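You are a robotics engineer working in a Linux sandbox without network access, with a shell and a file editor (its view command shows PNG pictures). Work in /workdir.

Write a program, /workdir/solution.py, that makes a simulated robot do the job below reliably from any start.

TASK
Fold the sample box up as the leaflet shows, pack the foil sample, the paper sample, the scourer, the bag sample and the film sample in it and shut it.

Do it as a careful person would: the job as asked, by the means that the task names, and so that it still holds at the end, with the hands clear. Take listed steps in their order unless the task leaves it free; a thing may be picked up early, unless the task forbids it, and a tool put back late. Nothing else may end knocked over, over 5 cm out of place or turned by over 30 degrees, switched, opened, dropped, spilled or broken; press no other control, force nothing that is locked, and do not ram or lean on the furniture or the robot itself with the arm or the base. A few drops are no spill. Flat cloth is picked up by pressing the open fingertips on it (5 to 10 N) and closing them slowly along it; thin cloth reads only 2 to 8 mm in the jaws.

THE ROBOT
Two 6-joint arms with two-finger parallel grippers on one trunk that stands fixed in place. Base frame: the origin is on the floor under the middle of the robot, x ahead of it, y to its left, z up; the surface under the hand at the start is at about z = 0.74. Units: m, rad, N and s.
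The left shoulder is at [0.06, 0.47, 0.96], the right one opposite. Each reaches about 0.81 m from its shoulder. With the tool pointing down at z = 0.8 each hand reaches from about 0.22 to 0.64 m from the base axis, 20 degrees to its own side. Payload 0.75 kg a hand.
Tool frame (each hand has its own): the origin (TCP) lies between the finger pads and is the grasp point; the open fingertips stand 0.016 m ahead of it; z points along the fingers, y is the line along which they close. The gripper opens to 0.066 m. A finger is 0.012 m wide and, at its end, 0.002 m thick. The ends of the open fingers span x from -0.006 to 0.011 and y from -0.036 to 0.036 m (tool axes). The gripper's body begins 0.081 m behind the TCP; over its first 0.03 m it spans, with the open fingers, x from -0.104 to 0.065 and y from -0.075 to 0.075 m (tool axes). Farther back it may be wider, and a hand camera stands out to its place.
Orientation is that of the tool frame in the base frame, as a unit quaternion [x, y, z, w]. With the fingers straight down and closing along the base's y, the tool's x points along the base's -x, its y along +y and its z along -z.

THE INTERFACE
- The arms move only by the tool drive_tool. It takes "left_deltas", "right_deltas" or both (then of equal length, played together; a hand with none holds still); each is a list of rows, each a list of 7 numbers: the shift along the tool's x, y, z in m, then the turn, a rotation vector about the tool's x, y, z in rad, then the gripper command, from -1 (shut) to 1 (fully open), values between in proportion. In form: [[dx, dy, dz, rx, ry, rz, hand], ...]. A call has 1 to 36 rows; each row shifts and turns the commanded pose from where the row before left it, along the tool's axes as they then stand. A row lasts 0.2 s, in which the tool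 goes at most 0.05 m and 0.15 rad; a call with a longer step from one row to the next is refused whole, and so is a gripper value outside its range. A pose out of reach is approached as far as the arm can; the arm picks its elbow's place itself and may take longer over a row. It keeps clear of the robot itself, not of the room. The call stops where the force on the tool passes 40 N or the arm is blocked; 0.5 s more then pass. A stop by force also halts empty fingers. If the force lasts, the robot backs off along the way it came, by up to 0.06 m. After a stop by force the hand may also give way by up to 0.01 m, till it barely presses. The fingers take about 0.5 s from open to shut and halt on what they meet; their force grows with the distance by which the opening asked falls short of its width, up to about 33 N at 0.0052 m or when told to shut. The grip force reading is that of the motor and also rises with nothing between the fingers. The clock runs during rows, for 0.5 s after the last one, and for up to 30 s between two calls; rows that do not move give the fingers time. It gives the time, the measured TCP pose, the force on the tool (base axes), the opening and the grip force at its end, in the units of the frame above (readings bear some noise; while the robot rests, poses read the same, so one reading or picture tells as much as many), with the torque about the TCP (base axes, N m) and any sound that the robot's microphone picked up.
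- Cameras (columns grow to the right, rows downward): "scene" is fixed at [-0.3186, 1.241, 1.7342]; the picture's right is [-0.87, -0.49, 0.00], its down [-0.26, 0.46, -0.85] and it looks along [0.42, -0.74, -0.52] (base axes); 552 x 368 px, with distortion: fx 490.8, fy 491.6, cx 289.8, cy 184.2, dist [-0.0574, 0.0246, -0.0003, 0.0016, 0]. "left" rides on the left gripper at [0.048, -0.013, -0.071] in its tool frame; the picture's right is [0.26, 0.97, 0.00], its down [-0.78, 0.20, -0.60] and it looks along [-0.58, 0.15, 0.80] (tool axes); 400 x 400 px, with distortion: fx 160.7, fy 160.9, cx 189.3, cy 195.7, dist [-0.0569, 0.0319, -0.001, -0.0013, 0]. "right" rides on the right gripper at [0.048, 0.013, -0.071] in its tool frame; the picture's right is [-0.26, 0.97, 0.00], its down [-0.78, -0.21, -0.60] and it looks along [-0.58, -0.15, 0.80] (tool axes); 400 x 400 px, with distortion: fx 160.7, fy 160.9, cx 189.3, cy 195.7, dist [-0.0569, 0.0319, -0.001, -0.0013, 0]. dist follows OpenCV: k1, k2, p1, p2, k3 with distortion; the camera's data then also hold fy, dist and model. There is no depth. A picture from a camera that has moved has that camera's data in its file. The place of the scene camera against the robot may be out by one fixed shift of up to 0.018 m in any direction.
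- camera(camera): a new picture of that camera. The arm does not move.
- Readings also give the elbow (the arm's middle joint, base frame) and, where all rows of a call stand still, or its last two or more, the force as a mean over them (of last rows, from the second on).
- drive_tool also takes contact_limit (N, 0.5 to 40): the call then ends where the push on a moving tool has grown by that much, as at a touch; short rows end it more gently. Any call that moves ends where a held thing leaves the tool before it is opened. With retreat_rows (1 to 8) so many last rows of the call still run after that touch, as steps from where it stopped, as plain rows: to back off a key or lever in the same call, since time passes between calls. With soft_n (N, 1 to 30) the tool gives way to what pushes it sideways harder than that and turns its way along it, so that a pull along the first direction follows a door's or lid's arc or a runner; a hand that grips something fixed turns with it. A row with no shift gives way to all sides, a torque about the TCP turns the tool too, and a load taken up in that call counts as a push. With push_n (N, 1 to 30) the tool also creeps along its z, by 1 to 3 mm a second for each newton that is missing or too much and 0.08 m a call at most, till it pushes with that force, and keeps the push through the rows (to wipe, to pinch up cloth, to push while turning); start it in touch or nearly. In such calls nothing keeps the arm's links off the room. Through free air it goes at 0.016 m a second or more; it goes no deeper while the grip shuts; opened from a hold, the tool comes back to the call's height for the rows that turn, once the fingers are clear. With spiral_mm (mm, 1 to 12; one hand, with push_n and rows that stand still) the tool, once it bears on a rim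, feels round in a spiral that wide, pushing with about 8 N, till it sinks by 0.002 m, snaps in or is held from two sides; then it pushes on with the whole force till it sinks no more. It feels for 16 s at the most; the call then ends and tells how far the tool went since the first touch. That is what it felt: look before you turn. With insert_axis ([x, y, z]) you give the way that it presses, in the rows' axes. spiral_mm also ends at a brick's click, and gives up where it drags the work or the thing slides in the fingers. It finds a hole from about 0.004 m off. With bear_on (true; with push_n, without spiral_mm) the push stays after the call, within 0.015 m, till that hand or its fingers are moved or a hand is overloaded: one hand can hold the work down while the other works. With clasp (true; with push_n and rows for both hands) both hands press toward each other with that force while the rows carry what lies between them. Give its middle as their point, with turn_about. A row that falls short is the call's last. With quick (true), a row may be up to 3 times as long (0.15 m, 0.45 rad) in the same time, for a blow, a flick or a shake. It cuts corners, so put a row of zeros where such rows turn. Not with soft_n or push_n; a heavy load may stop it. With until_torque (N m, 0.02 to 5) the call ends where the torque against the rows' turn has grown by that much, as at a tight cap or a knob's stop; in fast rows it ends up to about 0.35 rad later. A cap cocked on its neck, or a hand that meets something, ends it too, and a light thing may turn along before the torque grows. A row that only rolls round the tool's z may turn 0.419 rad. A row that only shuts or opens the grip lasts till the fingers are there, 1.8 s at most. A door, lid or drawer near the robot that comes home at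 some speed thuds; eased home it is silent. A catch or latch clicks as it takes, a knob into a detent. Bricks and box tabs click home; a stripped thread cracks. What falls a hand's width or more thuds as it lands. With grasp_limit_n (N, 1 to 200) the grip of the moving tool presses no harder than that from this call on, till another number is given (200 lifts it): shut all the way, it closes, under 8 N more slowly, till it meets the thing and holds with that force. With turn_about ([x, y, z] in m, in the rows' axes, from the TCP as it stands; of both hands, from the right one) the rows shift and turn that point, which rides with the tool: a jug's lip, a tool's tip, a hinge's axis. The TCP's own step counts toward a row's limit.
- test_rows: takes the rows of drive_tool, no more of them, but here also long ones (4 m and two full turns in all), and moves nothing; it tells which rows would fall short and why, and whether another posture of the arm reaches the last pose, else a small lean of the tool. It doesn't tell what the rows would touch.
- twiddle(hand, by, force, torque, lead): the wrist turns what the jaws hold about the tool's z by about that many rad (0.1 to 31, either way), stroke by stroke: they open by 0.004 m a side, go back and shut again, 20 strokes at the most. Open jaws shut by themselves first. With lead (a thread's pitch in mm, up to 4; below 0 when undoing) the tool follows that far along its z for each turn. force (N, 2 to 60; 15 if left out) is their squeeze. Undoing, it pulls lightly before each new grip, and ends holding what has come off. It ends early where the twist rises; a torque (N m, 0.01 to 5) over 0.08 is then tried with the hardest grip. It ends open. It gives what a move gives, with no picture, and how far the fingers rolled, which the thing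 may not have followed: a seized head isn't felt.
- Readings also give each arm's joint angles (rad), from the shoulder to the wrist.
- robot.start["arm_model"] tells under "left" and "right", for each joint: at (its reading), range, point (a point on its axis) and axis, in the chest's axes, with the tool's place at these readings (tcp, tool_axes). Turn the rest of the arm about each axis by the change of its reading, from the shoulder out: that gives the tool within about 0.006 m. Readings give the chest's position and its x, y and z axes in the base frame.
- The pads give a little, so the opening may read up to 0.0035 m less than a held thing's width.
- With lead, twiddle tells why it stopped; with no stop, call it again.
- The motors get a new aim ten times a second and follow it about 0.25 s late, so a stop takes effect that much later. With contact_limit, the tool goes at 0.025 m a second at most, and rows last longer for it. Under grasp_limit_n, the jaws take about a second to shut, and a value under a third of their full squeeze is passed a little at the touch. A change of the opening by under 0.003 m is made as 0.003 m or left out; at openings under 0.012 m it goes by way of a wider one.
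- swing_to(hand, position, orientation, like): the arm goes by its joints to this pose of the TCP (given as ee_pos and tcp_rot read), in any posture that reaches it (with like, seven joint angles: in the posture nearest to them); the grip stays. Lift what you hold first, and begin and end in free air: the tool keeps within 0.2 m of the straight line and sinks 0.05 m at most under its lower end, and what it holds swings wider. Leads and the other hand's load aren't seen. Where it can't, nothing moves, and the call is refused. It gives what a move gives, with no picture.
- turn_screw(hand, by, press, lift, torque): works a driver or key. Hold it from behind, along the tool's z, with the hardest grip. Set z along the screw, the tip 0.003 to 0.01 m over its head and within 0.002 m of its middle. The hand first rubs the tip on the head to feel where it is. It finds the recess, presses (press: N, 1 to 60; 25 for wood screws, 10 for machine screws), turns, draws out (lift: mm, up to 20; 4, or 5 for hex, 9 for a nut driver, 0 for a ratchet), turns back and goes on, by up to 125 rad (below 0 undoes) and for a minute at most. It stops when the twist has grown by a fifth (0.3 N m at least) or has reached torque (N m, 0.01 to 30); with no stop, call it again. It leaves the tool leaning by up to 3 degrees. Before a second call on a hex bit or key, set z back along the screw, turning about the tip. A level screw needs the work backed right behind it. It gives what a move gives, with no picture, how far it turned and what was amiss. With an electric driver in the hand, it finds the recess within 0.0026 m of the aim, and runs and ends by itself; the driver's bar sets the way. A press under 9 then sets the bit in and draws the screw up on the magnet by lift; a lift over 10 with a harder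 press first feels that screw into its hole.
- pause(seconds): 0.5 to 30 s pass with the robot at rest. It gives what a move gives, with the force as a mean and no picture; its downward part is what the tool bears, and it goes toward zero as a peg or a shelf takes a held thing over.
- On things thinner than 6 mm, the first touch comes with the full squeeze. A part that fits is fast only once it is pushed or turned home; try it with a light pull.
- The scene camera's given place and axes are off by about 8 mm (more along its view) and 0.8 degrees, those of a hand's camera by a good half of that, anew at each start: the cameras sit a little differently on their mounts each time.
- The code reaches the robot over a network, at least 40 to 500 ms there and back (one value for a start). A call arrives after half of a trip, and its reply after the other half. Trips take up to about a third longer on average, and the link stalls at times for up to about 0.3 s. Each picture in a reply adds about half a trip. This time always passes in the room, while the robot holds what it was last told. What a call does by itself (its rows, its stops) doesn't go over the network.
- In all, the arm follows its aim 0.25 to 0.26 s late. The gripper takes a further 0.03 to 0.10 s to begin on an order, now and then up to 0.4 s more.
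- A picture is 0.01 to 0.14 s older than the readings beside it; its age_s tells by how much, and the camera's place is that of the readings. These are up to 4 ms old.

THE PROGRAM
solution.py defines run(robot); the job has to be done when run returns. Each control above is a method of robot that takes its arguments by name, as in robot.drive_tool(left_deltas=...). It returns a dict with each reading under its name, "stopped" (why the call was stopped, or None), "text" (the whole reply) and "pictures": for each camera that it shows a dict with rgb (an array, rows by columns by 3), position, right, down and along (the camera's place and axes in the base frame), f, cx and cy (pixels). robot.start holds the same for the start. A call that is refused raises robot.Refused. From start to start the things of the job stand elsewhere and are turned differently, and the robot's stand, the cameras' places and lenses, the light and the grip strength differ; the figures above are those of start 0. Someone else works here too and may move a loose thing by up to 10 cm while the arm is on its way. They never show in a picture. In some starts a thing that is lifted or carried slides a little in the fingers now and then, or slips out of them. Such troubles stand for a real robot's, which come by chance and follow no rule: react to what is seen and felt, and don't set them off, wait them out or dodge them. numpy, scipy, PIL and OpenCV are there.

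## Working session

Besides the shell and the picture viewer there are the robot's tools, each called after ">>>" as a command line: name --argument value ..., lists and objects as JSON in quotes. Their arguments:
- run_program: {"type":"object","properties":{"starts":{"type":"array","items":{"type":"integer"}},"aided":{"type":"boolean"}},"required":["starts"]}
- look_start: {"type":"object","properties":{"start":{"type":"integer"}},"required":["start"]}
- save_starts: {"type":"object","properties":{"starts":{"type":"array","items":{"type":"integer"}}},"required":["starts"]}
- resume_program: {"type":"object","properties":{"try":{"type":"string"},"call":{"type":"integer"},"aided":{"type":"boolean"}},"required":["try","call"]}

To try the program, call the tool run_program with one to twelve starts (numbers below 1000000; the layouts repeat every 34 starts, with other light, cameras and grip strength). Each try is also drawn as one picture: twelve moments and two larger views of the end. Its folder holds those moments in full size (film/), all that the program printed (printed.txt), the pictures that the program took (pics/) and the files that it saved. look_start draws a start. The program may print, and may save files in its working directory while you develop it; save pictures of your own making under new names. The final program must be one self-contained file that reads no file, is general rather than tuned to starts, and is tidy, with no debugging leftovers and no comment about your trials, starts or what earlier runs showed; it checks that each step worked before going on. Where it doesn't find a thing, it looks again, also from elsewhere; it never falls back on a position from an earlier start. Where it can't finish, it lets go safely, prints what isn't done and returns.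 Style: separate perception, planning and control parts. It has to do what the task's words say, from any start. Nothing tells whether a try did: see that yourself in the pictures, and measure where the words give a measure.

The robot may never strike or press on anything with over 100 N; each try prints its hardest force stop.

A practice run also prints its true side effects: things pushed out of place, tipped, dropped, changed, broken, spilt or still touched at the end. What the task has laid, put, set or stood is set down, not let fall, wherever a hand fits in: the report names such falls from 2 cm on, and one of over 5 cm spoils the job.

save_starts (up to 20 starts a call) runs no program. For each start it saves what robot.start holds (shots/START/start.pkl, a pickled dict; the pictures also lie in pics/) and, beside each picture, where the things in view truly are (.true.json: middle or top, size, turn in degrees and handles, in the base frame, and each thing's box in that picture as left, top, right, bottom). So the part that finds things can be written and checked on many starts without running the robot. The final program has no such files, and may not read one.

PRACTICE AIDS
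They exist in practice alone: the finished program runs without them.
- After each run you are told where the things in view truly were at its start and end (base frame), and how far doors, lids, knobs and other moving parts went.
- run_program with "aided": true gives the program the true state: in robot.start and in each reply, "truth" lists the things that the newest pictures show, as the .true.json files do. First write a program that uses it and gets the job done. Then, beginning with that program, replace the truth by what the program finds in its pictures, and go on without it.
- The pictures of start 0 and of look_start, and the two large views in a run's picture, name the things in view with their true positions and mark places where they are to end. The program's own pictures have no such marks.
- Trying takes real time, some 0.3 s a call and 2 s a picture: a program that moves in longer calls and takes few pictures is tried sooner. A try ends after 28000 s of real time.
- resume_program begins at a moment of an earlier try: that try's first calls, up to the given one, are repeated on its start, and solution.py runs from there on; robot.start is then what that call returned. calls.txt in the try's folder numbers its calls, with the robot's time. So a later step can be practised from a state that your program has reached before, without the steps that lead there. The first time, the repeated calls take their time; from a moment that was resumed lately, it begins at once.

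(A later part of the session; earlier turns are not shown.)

View /workdir/tmp/m0.png

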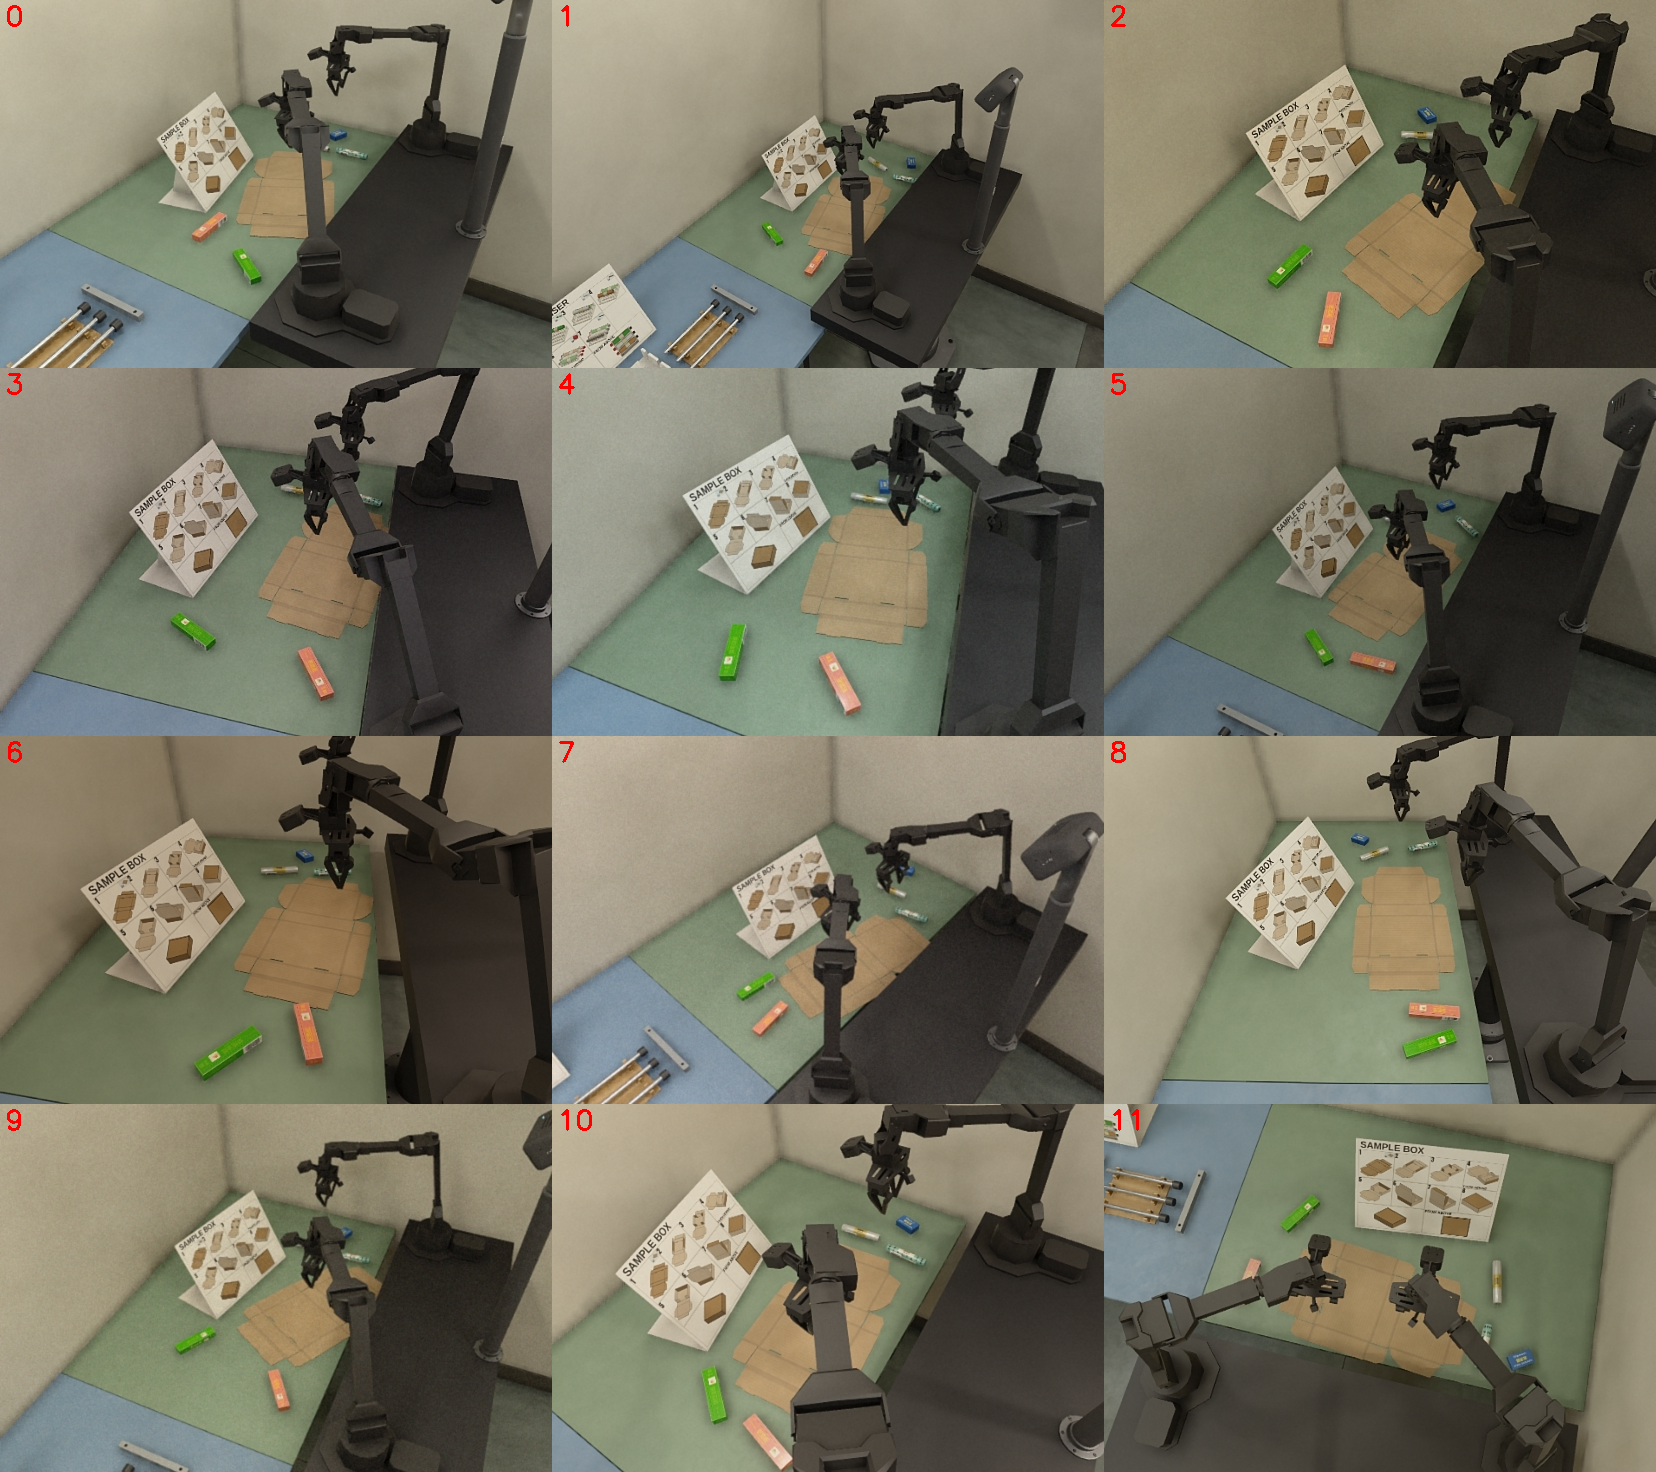

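View /workdir/tmp/m1.png

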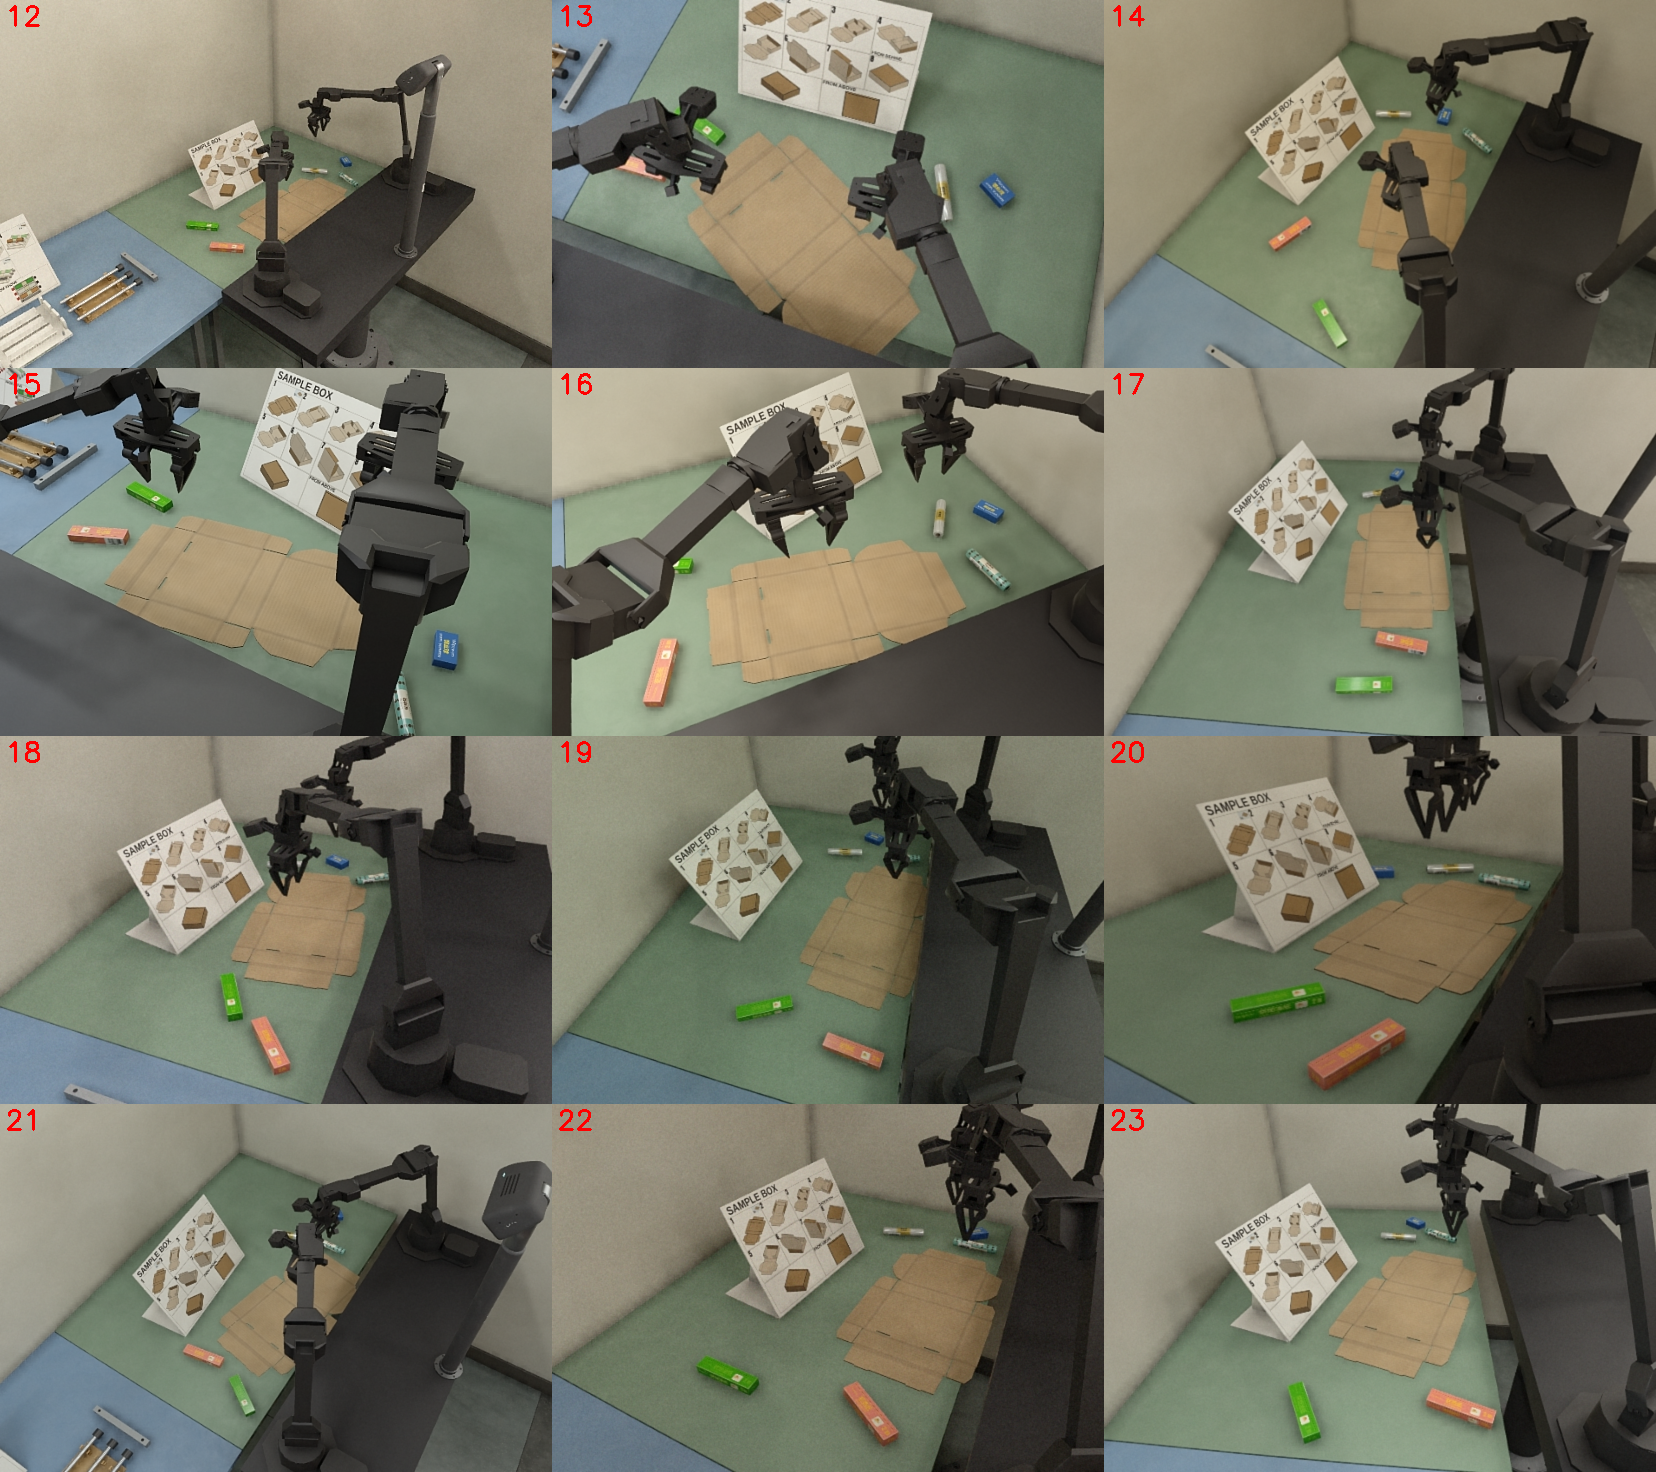

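View /workdir/tmp/m2.png

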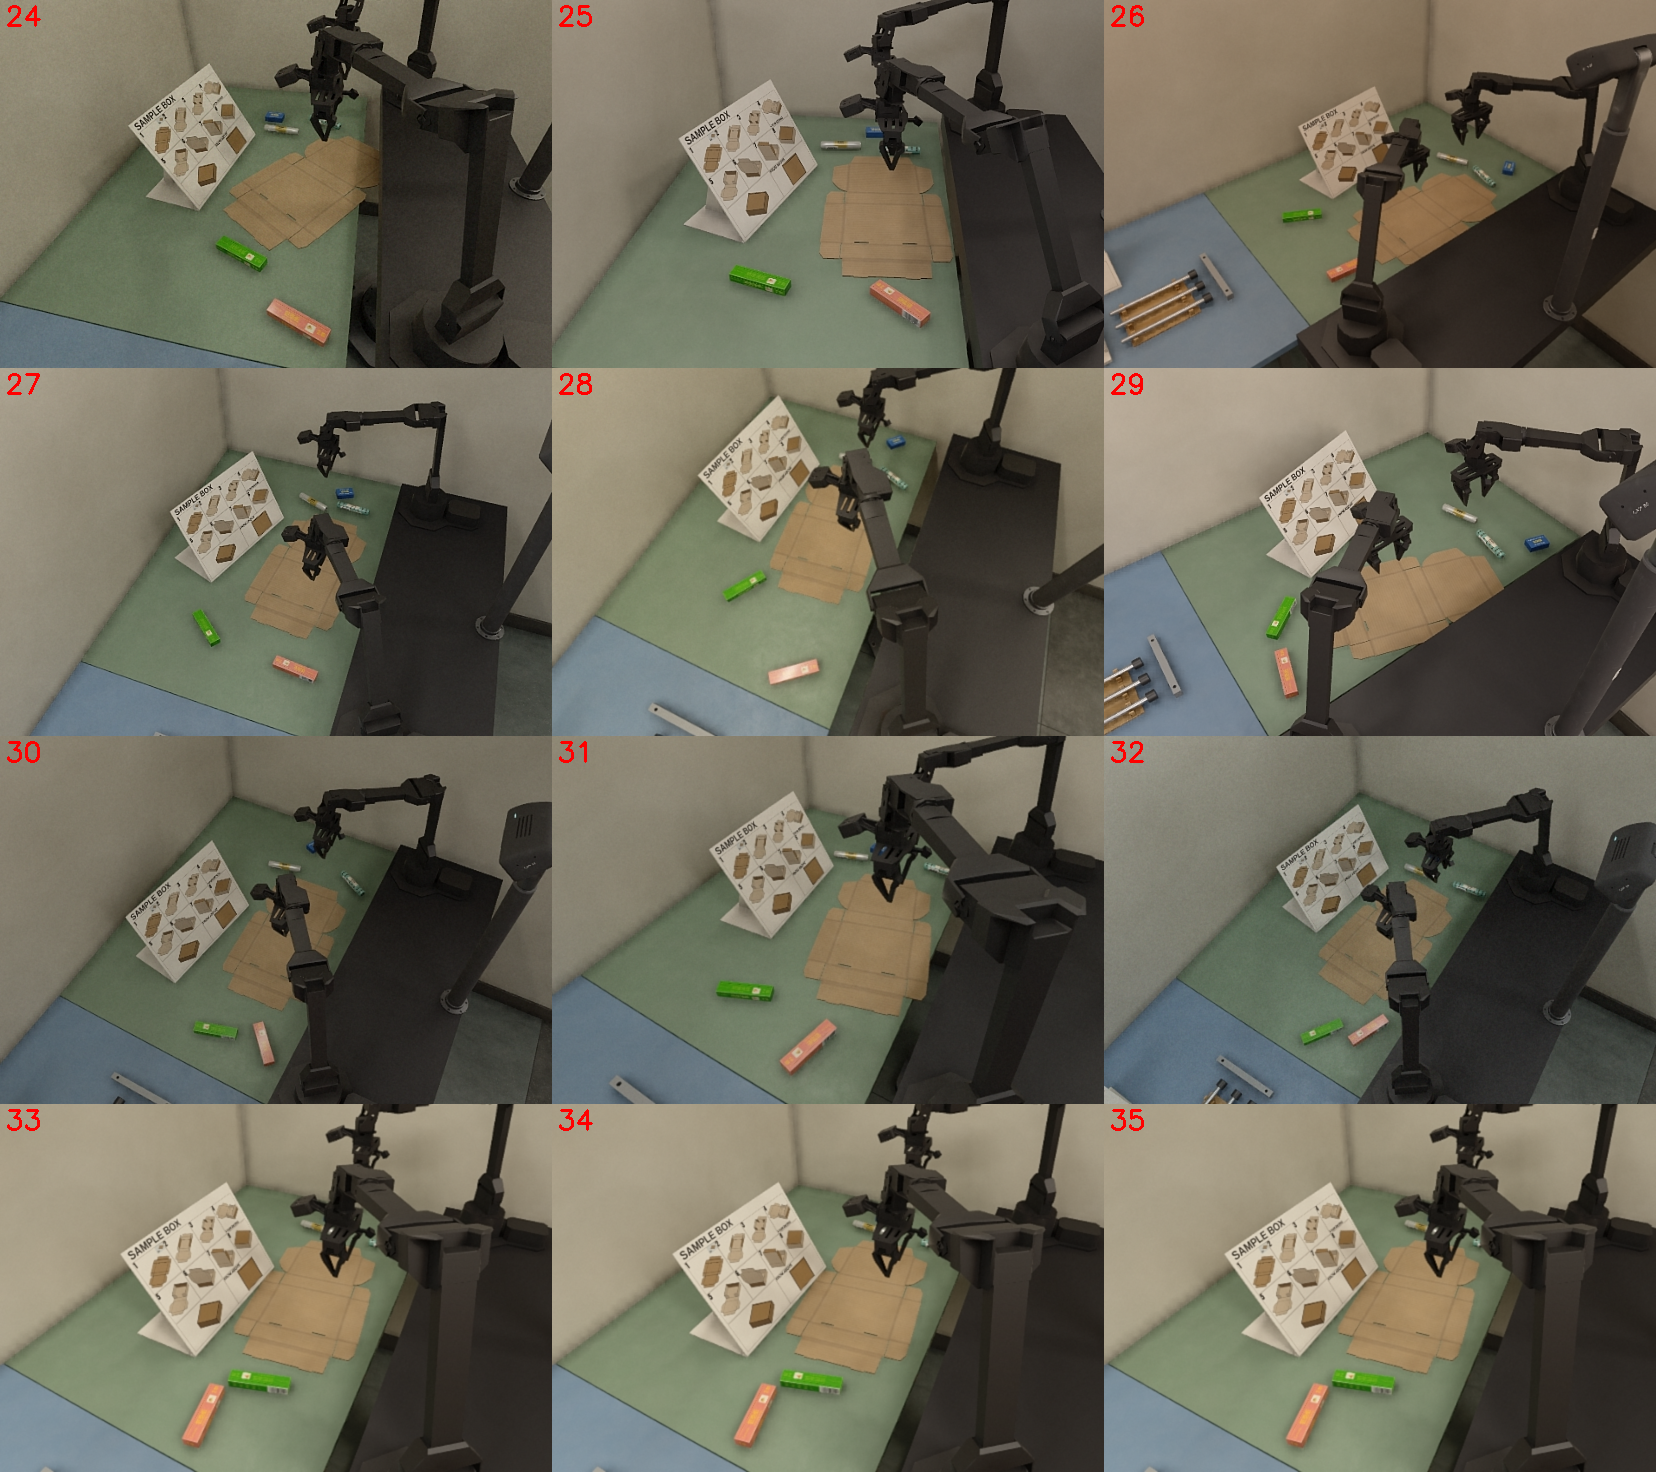

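```bash
cd /workdir; cat > tmp/geo.py <<'E'
import json,numpy as np
acc={}
for i in range(34):
    T={}
    for c in ('scene','left','right'):
        for t in json.load(open(f'shots/{i}/pics/000_{c}.true.json'))['things']: T[t['name']]=t
    b=T['sample box']; c=np.array(b['centre'][:2])
    # yaw from the farthest part
    a=np.radians(b['yaw']+180)
    for n in ('sample box lid flap','sample box lid','sample box inner wall','sample box wall top'):
        if n in T:
            d=np.array(T[n]['centre'][:2])-c
            if 'lid' in n: d=-d
            a=np.arctan2(d[1],d[0])-np.pi/2; break
    R=np.array([[np.cos(a),np.sin(a)],[-np.sin(a),np.cos(a)]])
    for n,t in T.items():
        if 'pivot' in t:
            acc.setdefault(n,[]).append(np.r_[R@(np.array(t['centre'][:2])-c),R@(np.array(t['pivot'][:2])-c),R@np.array(t['axis'][:2])/1000, R@(np.array(t['handles'][0][:2])-c) if 'handles' in t else [0,0], t['pivot'][2]-0.74,t['now']/1000])
        if n=='sample box inside': acc.setdefault(n,[]).append(np.r_[R@(np.array(t['top'][:2])-c),t['size']])
np.set_printoptions(precision=1,suppress=True,linewidth=200)
for n,v in acc.items(): print(n.ljust(30),np.mean(v,0)*1000, np.std(v,0).max()*1000)
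E
python3 tmp/geo.py; python3 - <<'E'
import pickle,numpy as np
np.set_printoptions(precision=3,suppress=True,linewidth=200)
for i in range(0,34,3):
    d=pickle.load(open(f'/workdir/shots/{i}/start.pkl','rb'))
    print(i,d['left_ee_pos'],d['right_ee_pos'],d['chest position'],d['pictures']['left']['f'],d['pictures']['left']['cx'],d['pictures']['left']['rgb'].shape,d['pictures']['right']['f'],d['pictures']['scene']['f'],d['pictures']['scene']['position'],d['pictures']['left']['model'], d['arm_model']['left']['point'][1])
E
```

```text
sample box inside              [ -0.1  -1.7 191.  141. ] 0.49794799715602484
sample box front wall          [ -0.2 116.7  -0.2  89.2   1.    0.    0.    0.    1.    0. ] 0.5088913181525884
sample box wall top            [ -0.2 147.6  -0.1 144.3   1.    0.    0.    0.    1.    0. ] 0.4292176140071912
sample box inner wall          [ -0.2 177.9  -0.1 151.    1.    0.   -0.2 197.3   1.    0. ] 0.5665073206305695
sample box right front ear     [-136.7  115.  -137.5   85.6    1.     0.  -132.4  137.7    1.     0. ] 0.4807420823279365
sample box right side          [-136.8   -0.  -109.1   -0.1   -0.     1.     0.     0.     1.     0. ] 0.5194732314118935
sample box right lid wing      [-126.  -231.8 -104.4 -228.4   -0.     1.  -143.5 -244.8    1.     0. ] 0.5390143248273506
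sample box left front ear      [136.4 115.1 137.4  85.6   1.   -0.  125.4 137.7   1.    0. ] 0.5181180810943166
sample box left side           [136.6   0.2 109.    0.1   0.   -1.    0.    0.    1.    0. ] 0.5359223858242974
sample box back wall           [  -0.  -116.7   -0.1  -89.1   -1.    -0.     0.     0.     1.     0. ] 0.4182389950223007
sample box lid                 [  -0.2 -228.3   -0.  -144.1   -1.    -0.     0.     0.     1.     0. ] 0.3885749300902259
sample box lid flap            [  -0.  -335.2    0.1 -312.    -1.     0.     0.1 -351.1    1.     0. ] 0.447376196572945
sample box right back ear      [-136.5 -115.3 -137.3  -85.8   -1.    -0.  -132.2 -137.8    1.     0. ] 0.5209948872890876
sample box left lid wing       [ 126.1 -231.8  104.4 -228.5   -0.    -1.   143.5 -244.7    1.     0. ] 0.5320813556986423
sample box left back ear       [ 136.5 -114.8  137.2  -85.4   -1.    -0.   125.6 -137.6    1.     0. ] 0.5809426645545045
0 [0.3493, 0.0606, 1.029] [0.3538, -0.2795, 1.0741] [-0.0, -0.0002, 0.96] 160.7 189.3 (400, 400, 3) 160.7 490.8 [-0.319  1.241  1.734] radial [0.06, 0.47, 0.0]
3 [0.353, 0.0237, 1.0225] [0.3244, -0.3046, 1.0078] [0.0001, -0.0001, 0.9602] 160.7 189.3 (400, 400, 3) 160.7 456.4 [0.211 0.876 1.714] radial [0.06, 0.47, 0.0]
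6 [0.3458, 0.0756, 1.0301] [0.3622, -0.2755, 1.0584] [-0.0, 0.0001, 0.9601] 160.7 189.3 (400, 400, 3) 160.7 357.6 [0.342 0.731 1.397] radial [0.06, 0.47, 0.0]
9 [0.3487, 0.0604, 0.9991] [0.4594, -0.366, 1.0063] [-0.0, -0.0001, 0.96] 160.7 189.3 (400, 400, 3) 160.7 490.8 [-0.027  1.131  2.013] radial [0.06, 0.47, 0.0]
12 [0.3403, 0.0979, 0.9819] [0.4598, -0.3225, 1.0112] [-0.0, -0.0, 0.9599] 160.7 189.3 (400, 400, 3) 160.7 490.8 [-0.799  1.407  2.062] radial [0.06, 0.47, 0.0]
15 [0.3539, 0.0184, 1.0142] [0.4317, -0.388, 1.0455] [-0.0, -0.0001, 0.9602] 160.7 189.3 (400, 400, 3) 160.7 477.3 [-0.168 -0.485  1.528] radial [0.06, 0.47, 0.0]
18 [0.3853, 0.162, 0.977] [0.3682, -0.1977, 0.9736] [0.0003, 0.0001, 0.96] 160.7 189.3 (400, 400, 3) 160.7 490.8 [0.04  1.067 1.532] radial [0.06, 0.47, 0.0]
21 [0.2775, 0.0846, 1.0703] [0.3279, -0.1328, 0.9969] [-0.0, -0.0001, 0.9602] 160.7 189.3 (400, 400, 3) 160.7 490.8 [-0.153  0.868  2.218] radial [0.06, 0.47, 0.0]
24 [0.3366, 0.1115, 1.032] [0.3138, -0.1644, 1.0593] [-0.0002, -0.0, 0.9599] 160.7 189.3 (400, 400, 3) 160.7 333.8 [0.266 0.765 1.439] radial [0.06, 0.47, 0.0]
27 [0.3502, 0.0494, 0.9657] [0.4395, -0.3828, 1.0069] [-0.0, 0.0, 0.9598] 160.7 189.3 (400, 400, 3) 160.7 490.8 [0.108 1.02  2.132] radial [0.06, 0.47, 0.0]
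30 [0.3439, 0.0842, 1.0126] [0.3567, -0.2189, 1.0645] [0.0, 0.0001, 0.9601] 160.7 189.3 (400, 400, 3) 160.7 490.8 [-0.044  0.915  2.237] radial [0.06, 0.47, 0.0]
33 [0.3396, 0.1018, 0.9804] [0.396, -0.2522, 1.0297] [-0.0, 0.0002, 0.9601] 160.7 189.3 (400, 400, 3) 160.7 379.2 [0.147 0.748 1.452] radial [0.06, 0.47, 0.0]
```

```bash
cd /workdir; mkdir -p dev; cat > dev/lib0.py <<'E'
import numpy as np, cv2, pickle, time
from scipy.spatial.transform import Rotation as Rot
np.set_printoptions(precision=4,suppress=True,linewidth=200)
DOWN=np.array([[-1.,0,0],[0,1,0],[0,0,-1]])
def rz(a): return Rot.from_euler('z',a,degrees=True).as_matrix()
def ry(a): return Rot.from_euler('y',a,degrees=True).as_matrix()
def rx(a): return Rot.from_euler('x',a,degrees=True).as_matrix()
def pose(r,h): return np.array(r[h+'_ee_pos']),Rot.from_quat(r[h+'_tcp_rot']).as_matrix()
def rows_to(p0,R0,p1,R1,g,step=0.03,turn=0.12):
    w=Rot.from_matrix(R0.T@R1).as_rotvec()
    n=int(max(1,np.ceil(np.linalg.norm(p1-p0)/step),np.ceil(np.linalg.norm(w)/turn)))
    out=[];R=R0
    for i in range(n):
        out.append([float(v) for v in np.r_[R.T@(p1-p0)/n,w/n,g]]); R=R@Rot.from_rotvec(w/n).as_matrix()
    return out
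E
cat dev/lib0.py > solution.py; cat >> solution.py <<'E'
def run(robot):
    r=robot.start
    log=[]
    print([x for x in dir(robot) if not x.startswith('_')])
    cmd={h:pose(r,h) for h in ('left','right')}
    def go(h,p,R,g=1):
        t=time.time()
        r=robot.drive_tool(**{h+'_deltas':rows_to(*cmd[h],np.array(p),R,g)})
        cmd[h]=(np.array(p),R)
        pm,Rm=pose(r,h)
        print('go',h,p,'err',(pm-p)*1000,np.degrees(Rot.from_matrix(Rm@R.T).as_rotvec()),r['stopped'],r['time'],list(r['pictures']),time.time()-t)
        log.append(r); return r
    def cam(h):
        r=robot.camera(camera=h); log.append(r); return r
    r=go('left',[0.40,0.03,0.98],ry(-15)@DOWN); print(r['text']); print(r.keys())
    r=cam('left'); print(r['text']); print(r.keys())
    for i in range(3):
        r=robot.drive_tool(left_deltas=[[0,0,0,0,0,0,1]]); print(r['left_ee_pos'])
    go('left',[0.50,0.05,0.93],ry(-45)@DOWN); cam('left')
    go('left',[0.55,0.08,0.93],ry(-55)@DOWN); cam('left')
    go('left',[0.58,0.08,0.95],ry(-65)@DOWN); cam('left')
    go('left',[0.58,0.0,0.95],ry(-65)@DOWN); cam('left')
    go('left',[0.40,0.2,1.0],DOWN); cam('left')
    go('right',[0.40,-0.15,1.0],DOWN); cam('right')
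    go('right',[0.45,-0.15,0.90],DOWN); cam('right')
    go('left',[0.45,0.10,0.90],DOWN); cam('left')
    pickle.dump(log,open('log.pkl','wb'))
E
```

```text
(no output)
```

>>> run_program --starts '[8]' --aided true

```text
start 8: the program ran to its end; ended at 22 s after 21 calls; force stops 0; side effects: none; picture: runs/003_start8/film.png
truly, at the start (base frame, m): sample box middle [0.435, 0.021, 0.741], turned -179.0 degrees; foil sample middle [0.352, 0.297, 0.751], turned -5.0 degrees; sample box inside top [0.435, 0.019, 0.743], turned -179.0 degrees; paper sample middle [0.37, 0.386, 0.751], turned -163.0 degrees; scourer middle [0.618, -0.522, 0.751], turned 153.0 degrees; bag sample middle [0.338, -0.469, 0.753], turned 20.0 degrees; film sample middle [0.549, -0.414, 0.753], turned 32.0 degrees; sample box lid flap middle [0.439, -0.315, 0.741], turned to 0.0 degrees (shut 90.0, open 0.0); sample box lid middle [0.437, -0.208, 0.741], turned to 0.0 degrees (shut 90.0, open 0.0); sample box left lid wing middle [0.563, -0.21, 0.741], turned to 0.0 degrees (shut 90.0, open 0.0); sample box right lid wing middle [0.311, -0.213, 0.741], turned to 0.0 degrees (shut 90.0, open 0.0); sample box right side middle [0.298, 0.019, 0.741], turned to 0.0 degrees (shut 90.0, open 0.0); sample box right front ear middle [0.297, 0.134, 0.741], turned to -0.0 degrees (shut 90.0, open 0.0); sample box back wall middle [0.436, -0.096, 0.741], turned to -0.0 degrees (shut 90.0, open 0.0); sample box front wall middle [0.433, 0.137, 0.741], turned to -0.0 degrees (shut 90.0, open 0.0); sample box right back ear middle [0.3, -0.096, 0.741], turned to 0.0 degrees (shut 90.0, open 0.0)
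truly, at the end (base frame, m): sample box middle [0.435, 0.021, 0.741], turned -179.0 degrees; foil sample middle [0.352, 0.297, 0.751], turned -5.0 degrees; sample box inside top [0.435, 0.019, 0.743], turned -179.0 degrees; paper sample middle [0.37, 0.386, 0.751], turned -163.0 degrees; scourer middle [0.618, -0.522, 0.751], turned 153.0 degrees; bag sample middle [0.338, -0.469, 0.753], turned 20.0 degrees; film sample middle [0.549, -0.414, 0.753], turned 32.0 degrees; sample box front wall middle [0.433, 0.137, 0.741], turned to -0.0 degrees (shut 90.0, open 0.0); sample box back wall middle [0.436, -0.096, 0.741], turned to -0.0 degrees (shut 90.0, open 0.0); sample box wall top middle [0.433, 0.168, 0.741], turned to -0.0 degrees (shut 90.0, open 0.0); sample box lid middle [0.437, -0.208, 0.741], turned to 0.0 degrees (shut 90.0, open 0.0); sample box inner wall middle [0.433, 0.199, 0.741], turned to -0.0 degrees (shut 90.0, open 0.0); sample box left front ear middle [0.57, 0.137, 0.741], turned to -0.0 degrees (shut 90.0, open 0.0); sample box left lid wing middle [0.563, -0.21, 0.741], turned to 0.0 degrees (shut 90.0, open 0.0); sample box left back ear middle [0.573, -0.093, 0.741], turned to 0.0 degrees (shut 90.0, open 0.0); sample box left side middle [0.571, 0.022, 0.741], turned to 0.0 degrees (shut 90.0, open 0.0)
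truly, parts that move: sample box lid flap turns from 90 (shut) to 0 (open) degrees: 0 at the start, 0 to 0 on the way, 0 at the end; sample box lid turns from 90 (shut) to 0 (open) degrees: 0 at the start, 0 to 0 on the way, 0 at the end; sample box left lid wing turns from 90 (shut) to 0 (open) degrees: 0 at the start, 0 to 0 on the way, 0 at the end; sample box right lid wing turns from 90 (shut) to 0 (open) degrees: 0 at the start, 0 to 0 on the way, 0 at the end; sample box right side turns from 90 (shut) to 0 (open) degrees: 0 at the start, 0 to 0 on the way, 0 at the end; sample box right front ear turns from 90 (shut) to 0 (open) degrees: -0 at the start, -0 to -0 on the way, -0 at the end; sample box back wall turns from 90 (shut) to 0 (open) degrees: -0 at the start, -0 to -0 on the way, -0 at the end; sample box front wall turns from 90 (shut) to 0 (open) degrees: -0 at the start, -0 to -0 on the way, -0 at the end
['Refused', 'start']
go left [0.4, 0.03, 0.98] err [-4.1  2.   2.7] [0.0987 0.6362 0.1286] None 1.9 [] 2.7435832023620605
time: 1.9
left_ee_pos: [0.3959, 0.032, 0.9827]
left_tcp_rot: [-0.001, 0.992, 0.001, 0.125]
left_ft_force: [-15.2, 21.9, -6.2]
left_ft_torque: [0.22, 0.26, 0.08]
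left_finger_gap: 0.0659
left_grasp_force: 0.0
left_joint angles: [0.993, 0.623, 0.0, 0.922, -0.211, 1.461, 1.002]
left_elbow: [0.1819, 0.2832, 1.169]
right_ee_pos: [0.4471, -0.3418, 0.9913]
right_tcp_rot: [0.0, 1.0, 0.0, -0.005]
right_ft_force: [-0.3, -0.4, -0.6]
right_ft_torque: [0.04, -0.21, -0.04]
right_finger_gap: 0.0659
right_grasp_force: 0.1
right_joint angles: [0.318, 0.187, 0.0, 1.56, 0.003, 1.403, 0.316]
right_elbow: [0.1689, -0.4341, 1.2441]
left joints allow a turn about the tool's z of: [4.014, -1.92]
chest position: [0.0001, -0.0001, 0.9599]
chest axes: [[1.0, 0.0, 0.0], [0.0, 1.0, 0.0], [0.0, 0.0, 1.0]]
dict_keys(['stopped', 'text', 'time', 'left_ee_pos', 'left_tcp_rot', 'left_ft_force', 'left_ft_torque', 'left_finger_gap', 'left_grasp_force', 'left_joint angles', 'left_elbow', 'right_ee_pos', 'right_tcp_rot', 'right_ft_force', 'right_ft_torque', 'right_finger_gap', 'right_grasp_force', 'right_joint angles', 'right_elbow', "left joints allow a turn about the tool's z of", 'chest position', 'chest axes', 'truth', 'pictures'])
taken
dict_keys(['stopped', 'text', 'taken', 'truth', 'pictures'])
[0.3972, 0.031, 0.9833]
[0.3974, 0.0309, 0.9834]
[0.3976, 0.0308, 0.9835]
go left [0.5, 0.05, 0.93] err [ 0.  -2.3  9. ] [-0.7665  0.2273  0.0545] None 6.9 [] 1.7677075862884521
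go left [0.55, 0.08, 0.93] err [-1.6 -1.9  8.8] [-1.0289  0.2301  0.2395] None 8.4 [] 0.9635303020477295
go left [0.58, 0.08, 0.95] err [-2.6  0.7  0.3] [-0.501   0.7342  0.36  ] None 9.9 [] 1.1180150508880615
go left [0.58, 0.0, 0.95] err [0.5 1.7 2.9] [-0.5361  0.3212  0.2018] None 11.9 [] 2.0136470794677734
go left [0.4, 0.2, 1.0] err [ 3.8 -3.  -9. ] [ 0.4584  0.5729 -0.2292] None 15.0 [] 4.0095436573028564
go right [0.4, -0.15, 1.0] err [-2.8 -1.2  1.5] [-0.2292 -0.4584  0.    ] None 17.5 [] 2.687175989151001
go right [0.45, -0.15, 0.9] err [-1.2  0.5  6.9] [-0.2292 -0.4584 -0.1146] None 19.4 [] 1.5091705322265625
go left [0.45, 0.1, 0.9] err [0.3 1.4 3.1] [-0.2292  0.     -0.1146] None 21.6 [] 1.952702522277832
```

```bash
cd /workdir; ls -R runs/003_start8 | head -70; cat runs/003_start8/calls.txt; python3 -c "
import cv2,numpy as np,glob
fs=sorted(glob.glob('runs/003_start8/pics/*.png'))
print(fs)
ims=[cv2.imread(f) for f in fs if 'scene' not in f][2:]
ims+=[ims[0]*0]*(9-len(ims))
cv2.imwrite('tmp/a.png',np.vstack([np.hstack(ims[r*3:r*3+3]) for r in range(3)]))
"
```

```text
runs/003_start8:
calls.txt
film
film.png
log.pkl
pics
printed.txt
solution.py

runs/003_start8/film:
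00_0s.png
01_0s.png
02_5s.png
03_5s.png
04_10s.png
05_10s.png
06_15s.png
07_15s.png
08_22s.png
09_22s.png
10_22s.png
11_22s.png

runs/003_start8/pics:
000_left.json
000_left.png
000_right.json
000_right.png
000_scene.json
000_scene.png
002_left.json
002_left.png
008_left.json
008_left.png
010_left.json
010_left.png
012_left.json
012_left.png
015_left.json
015_left.png
017_left.json
017_left.png
020_right.json
020_right.png
022_right.json
022_right.png
025_left.json
025_left.png
1 1.9 s drive_tool
2 2.1 s camera
3 3.2 s drive_tool
4 4.2 s drive_tool
5 5.1 s drive_tool
6 6.9 s drive_tool
7 7.1 s camera
8 8.4 s drive_tool
9 8.6 s camera
10 9.9 s drive_tool
11 10.2 s camera
12 11.9 s drive_tool
13 12.1 s camera
14 15.0 s drive_tool
15 15.2 s camera
16 17.5 s drive_tool
17 17.8 s camera
18 19.4 s drive_tool
19 19.7 s camera
20 21.6 s drive_tool
21 21.8 s camera
['runs/003_start8/pics/000_left.png', 'runs/003_start8/pics/000_right.png', 'runs/003_start8/pics/000_scene.png', 'runs/003_start8/pics/002_left.png', 'runs/003_start8/pics/008_left.png', 'runs/003_start8/pics/010_left.png', 'runs/003_start8/pics/012_left.png', 'runs/003_start8/pics/015_left.png', 'runs/003_start8/pics/017_left.png', 'runs/003_start8/pics/020_right.png', 'runs/003_start8/pics/022_right.png', 'runs/003_start8/pics/025_left.png']
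```

View /workdir/tmp/a.png

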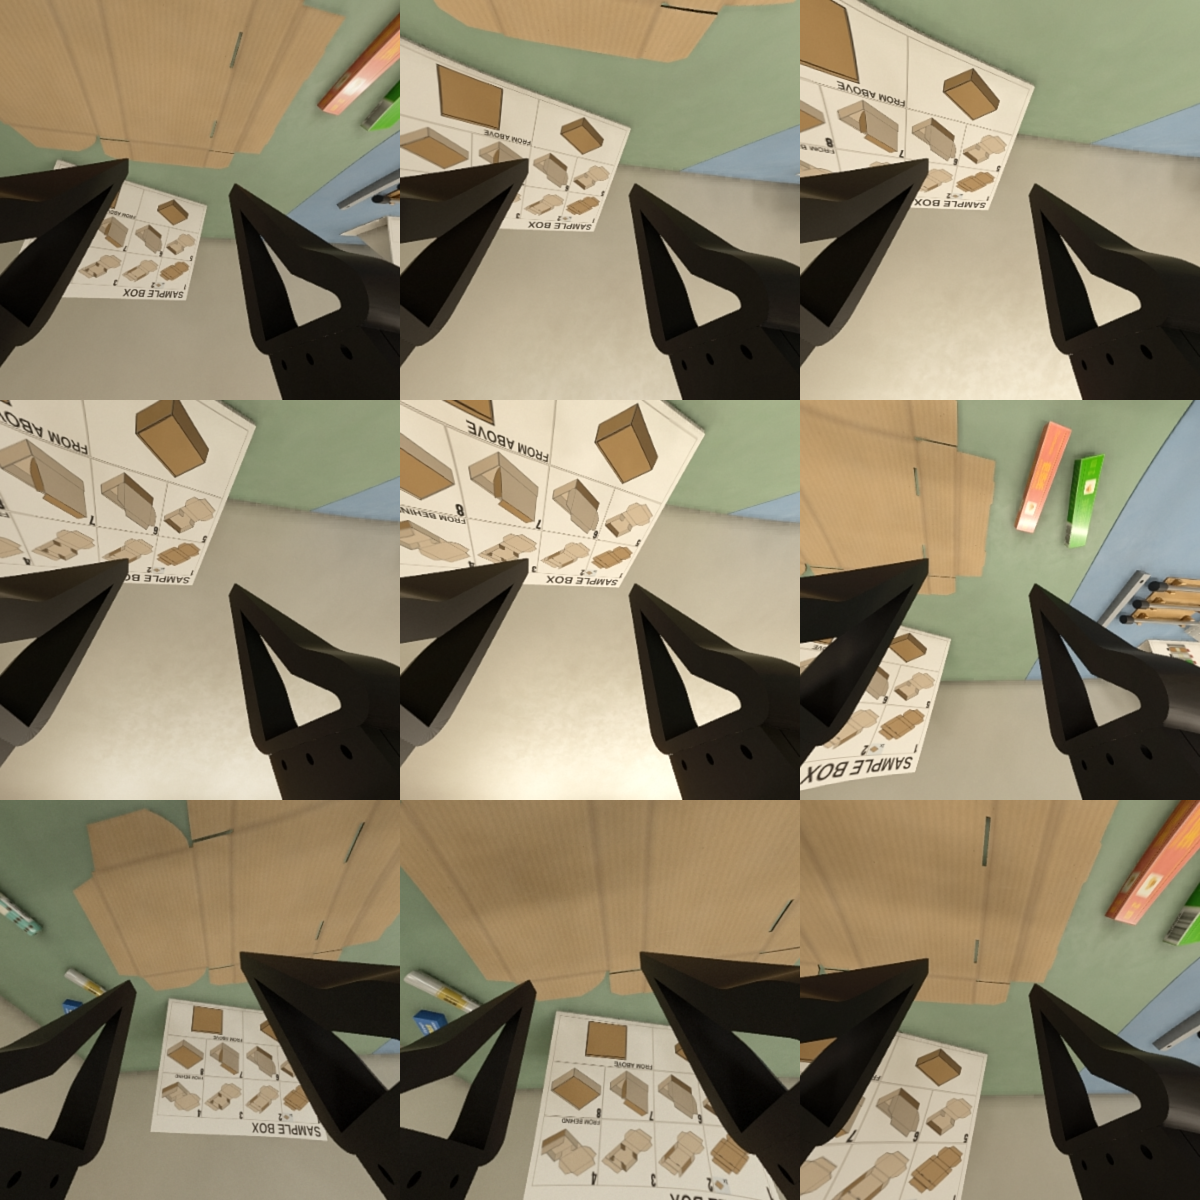

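```bash
cd /workdir; cat dev/lib0.py > solution.py; cat >> solution.py <<'E'
def run(robot):
    r=robot.start
    log=[]
    cmd={h:pose(r,h) for h in ('left','right')}
    def go(h,p,R,g=1):
        t=time.time()
        r=robot.drive_tool(**{h+'_deltas':rows_to(*cmd[h],np.array(p),R,g)})
        cmd[h]=(np.array(p),R)
        pm,Rm=pose(r,h)
        print('go',h,p,'err',(pm-p)*1000,np.degrees(Rot.from_matrix(Rm@R.T).as_rotvec()),r['stopped'],r['time'],list(r['pictures']),time.time()-t)
        log.append(r); return r
    def cam(h):
        r=robot.camera(camera=h); log.append(r); return r
    go('left',[0.35,0.35,1.05],DOWN)
    cam('scene')
    go('right',[0.42,-0.06,1.05],ry(20)@DOWN); cam('right')
    go('right',[0.40,-0.2,0.95],ry(25)@DOWN); cam('right')
    go('right',[0.40,-0.05,0.95],ry(25)@DOWN); cam('right')
    go('right',[0.40,0.1,0.95],ry(25)@DOWN); cam('right')
    for y in (0.0,-0.08,-0.16):
        go('right',[0.64,y,0.93],ry(-35)@DOWN); cam('right')
    for y in (-0.16,-0.08,0.0):
        go('right',[0.65,y,0.87],ry(-20)@DOWN); cam('right')
    pickle.dump(log,open('log.pkl','wb'))
E
```

```text
(no output)
```

>>> run_program --starts '[8]' --aided true

```text
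start 8: the program ran to its end; ended at 24 s after 22 calls; force stops 0; side effects: none; picture: runs/004_start8/film.png
truly, at the start (base frame, m): sample box middle [0.435, 0.021, 0.741], turned -179.0 degrees; foil sample middle [0.352, 0.297, 0.751], turned -5.0 degrees; sample box inside top [0.435, 0.019, 0.743], turned -179.0 degrees; paper sample middle [0.37, 0.386, 0.751], turned -163.0 degrees; scourer middle [0.618, -0.522, 0.751], turned 153.0 degrees; bag sample middle [0.338, -0.469, 0.753], turned 20.0 degrees; film sample middle [0.549, -0.414, 0.753], turned 32.0 degrees; sample box lid flap middle [0.439, -0.315, 0.741], turned to 0.0 degrees (shut 90.0, open 0.0); sample box lid middle [0.437, -0.208, 0.741], turned to 0.0 degrees (shut 90.0, open 0.0); sample box left lid wing middle [0.563, -0.21, 0.741], turned to 0.0 degrees (shut 90.0, open 0.0); sample box right lid wing middle [0.311, -0.213, 0.741], turned to 0.0 degrees (shut 90.0, open 0.0); sample box right side middle [0.298, 0.019, 0.741], turned to 0.0 degrees (shut 90.0, open 0.0); sample box right front ear middle [0.297, 0.134, 0.741], turned to -0.0 degrees (shut 90.0, open 0.0); sample box back wall middle [0.436, -0.096, 0.741], turned to -0.0 degrees (shut 90.0, open 0.0); sample box front wall middle [0.433, 0.137, 0.741], turned to -0.0 degrees (shut 90.0, open 0.0); sample box right back ear middle [0.3, -0.096, 0.741], turned to 0.0 degrees (shut 90.0, open 0.0)
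truly, at the end (base frame, m): sample box middle [0.435, 0.021, 0.741], turned -179.0 degrees; foil sample middle [0.352, 0.297, 0.751], turned -5.0 degrees; sample box inside top [0.435, 0.019, 0.743], turned -179.0 degrees; paper sample middle [0.37, 0.386, 0.751], turned -163.0 degrees; scourer middle [0.618, -0.522, 0.751], turned 153.0 degrees; bag sample middle [0.338, -0.469, 0.753], turned 20.0 degrees; film sample middle [0.549, -0.414, 0.753], turned 32.0 degrees; leaflet middle [0.782, -0.072, 0.873], turned -110.0 degrees; sample box left lid wing middle [0.563, -0.21, 0.741], turned to 0.0 degrees (shut 90.0, open 0.0); sample box left back ear middle [0.573, -0.093, 0.741], turned to 0.0 degrees (shut 90.0, open 0.0); sample box left side middle [0.571, 0.022, 0.741], turned to 0.0 degrees (shut 90.0, open 0.0); sample box lid middle [0.437, -0.208, 0.741], turned to 0.0 degrees (shut 90.0, open 0.0); sample box back wall middle [0.436, -0.096, 0.741], turned to -0.0 degrees (shut 90.0, open 0.0); sample box lid flap middle [0.439, -0.315, 0.741], turned to 0.0 degrees (shut 90.0, open 0.0); sample box inner wall middle [0.433, 0.199, 0.741], turned to -0.0 degrees (shut 90.0, open 0.0); sample box left front ear middle [0.57, 0.137, 0.741], turned to -0.0 degrees (shut 90.0, open 0.0)
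truly, parts that move: sample box lid flap turns from 90 (shut) to 0 (open) degrees: 0 at the start, 0 to 0 on the way, 0 at the end; sample box lid turns from 90 (shut) to 0 (open) degrees: 0 at the start, 0 to 0 on the way, 0 at the end; sample box left lid wing turns from 90 (shut) to 0 (open) degrees: 0 at the start, 0 to 0 on the way, 0 at the end; sample box right lid wing turns from 90 (shut) to 0 (open) degrees: 0 at the start, 0 to 0 on the way, 0 at the end; sample box right side turns from 90 (shut) to 0 (open) degrees: 0 at the start, 0 to 0 on the way, 0 at the end; sample box right front ear turns from 90 (shut) to 0 (open) degrees: -0 at the start, -0 to -0 on the way, -0 at the end; sample box back wall turns from 90 (shut) to 0 (open) degrees: -0 at the start, -0 to -0 on the way, -0 at the end; sample box front wall turns from 90 (shut) to 0 (open) degrees: -0 at the start, -0 to -0 on the way, -0 at the end
go left [0.35, 0.35, 1.05] err [ 3.  -1.8 -5.3] [-0.1146  1.1459  0.1146] None 2.7 [] 2.7174007892608643
go right [0.42, -0.06, 1.05] err [  6.4 -69.2 -15.9] [-0.9229 -4.5986  0.0463] None 5.4 [] 2.3936922550201416
go right [0.4, -0.2, 0.95] err [ 12.4 -66.4 -25.2] [-0.7832 -3.2116  0.1736] None 7.8 [] 2.533763885498047
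go right [0.4, -0.05, 0.95] err [ 15.8 -68.4 -14.1] [-0.1367 -5.077  -0.0871] None 10.2 [] 2.8961195945739746
go right [0.4, 0.1, 0.95] err [  15.3 -168.7  -15.7] [-0.1367 -5.1898 -0.0871] None 12.0 [] 1.1636466979980469
go right [0.64, 0.0, 0.93] err [  13.1 -167.1  -13.8] [-0.7594 -3.0661  0.1212] None 15.0 [] 2.2631773948669434
go right [0.64, -0.08, 0.93] err [  13.9 -167.2  -16.3] [-0.656  -3.0661 -0.2068] None 16.7 [] 1.5738508701324463
go right [0.64, -0.16, 0.93] err [  12.9 -166.2  -13.7] [-0.3277 -3.0288 -0.1033] None 18.4 [] 1.2569541931152344
go right [0.65, -0.16, 0.87] err [  17.2 -166.3    7. ] [ 0.3187 -5.1819  0.1726] None 20.1 [] 1.7581498622894287
go right [0.65, -0.08, 0.87] err [  17.5 -167.4    5.6] [ 0.4119 -4.9581  0.3055] None 21.9 [] 1.5888967514038086
go right [0.65, 0.0, 0.87] err [  17.7 -186.6   -3.1] [-0.3189 -3.7891 -0.1727] None 23.7 [] 1.3733148574829102
```

```bash
cd /workdir; cat > dev/mont.py <<'E'
import cv2,numpy as np,glob,sys,os
run=sys.argv[1]; cols=int(sys.argv[2]); sc=float(sys.argv[3]); sel=sys.argv[4:] 
d=sorted(glob.glob(f'/workdir/runs/{run}*'))[0]
fs=sorted(glob.glob(d+'/pics/*.png'))
fs=[f for f in fs if not os.path.basename(f).startswith('000')]
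if sel:
    if sel[0] in('scene','left','right'): fs=[f for f in fs if sel[0] in os.path.basename(f)]; sel=sel[1:]
    elif sel[0]=='hand': fs=[f for f in fs if 'scene' not in os.path.basename(f)]; sel=sel[1:]
    if sel: fs=eval('fs['+sel[0]+']') if ':' in sel[0] else [fs[int(i)] for i in sel]
ims=[]
for f in fs:
    im=cv2.resize(cv2.imread(f),None,fx=sc,fy=sc,interpolation=cv2.INTER_CUBIC if sc>1 else cv2.INTER_AREA); cv2.putText(im,os.path.basename(f)[:-4],(5,18),0,0.55,(0,0,255),2); ims.append(im)
H=max(i.shape[0] for i in ims);W=max(i.shape[1] for i in ims)
ims=[np.pad(i,((0,H-i.shape[0]),(0,W-i.shape[1]),(0,0))) for i in ims]
while len(ims)%cols: ims.append(ims[0]*0)
cv2.imwrite('/workdir/tmp/a.png',np.vstack([np.hstack(ims[r:r+cols]) for r in range(0,len(ims),cols)]))
print(len(fs))
E
python3 dev/mont.py 004 4 1 hand
```

```text
10
```

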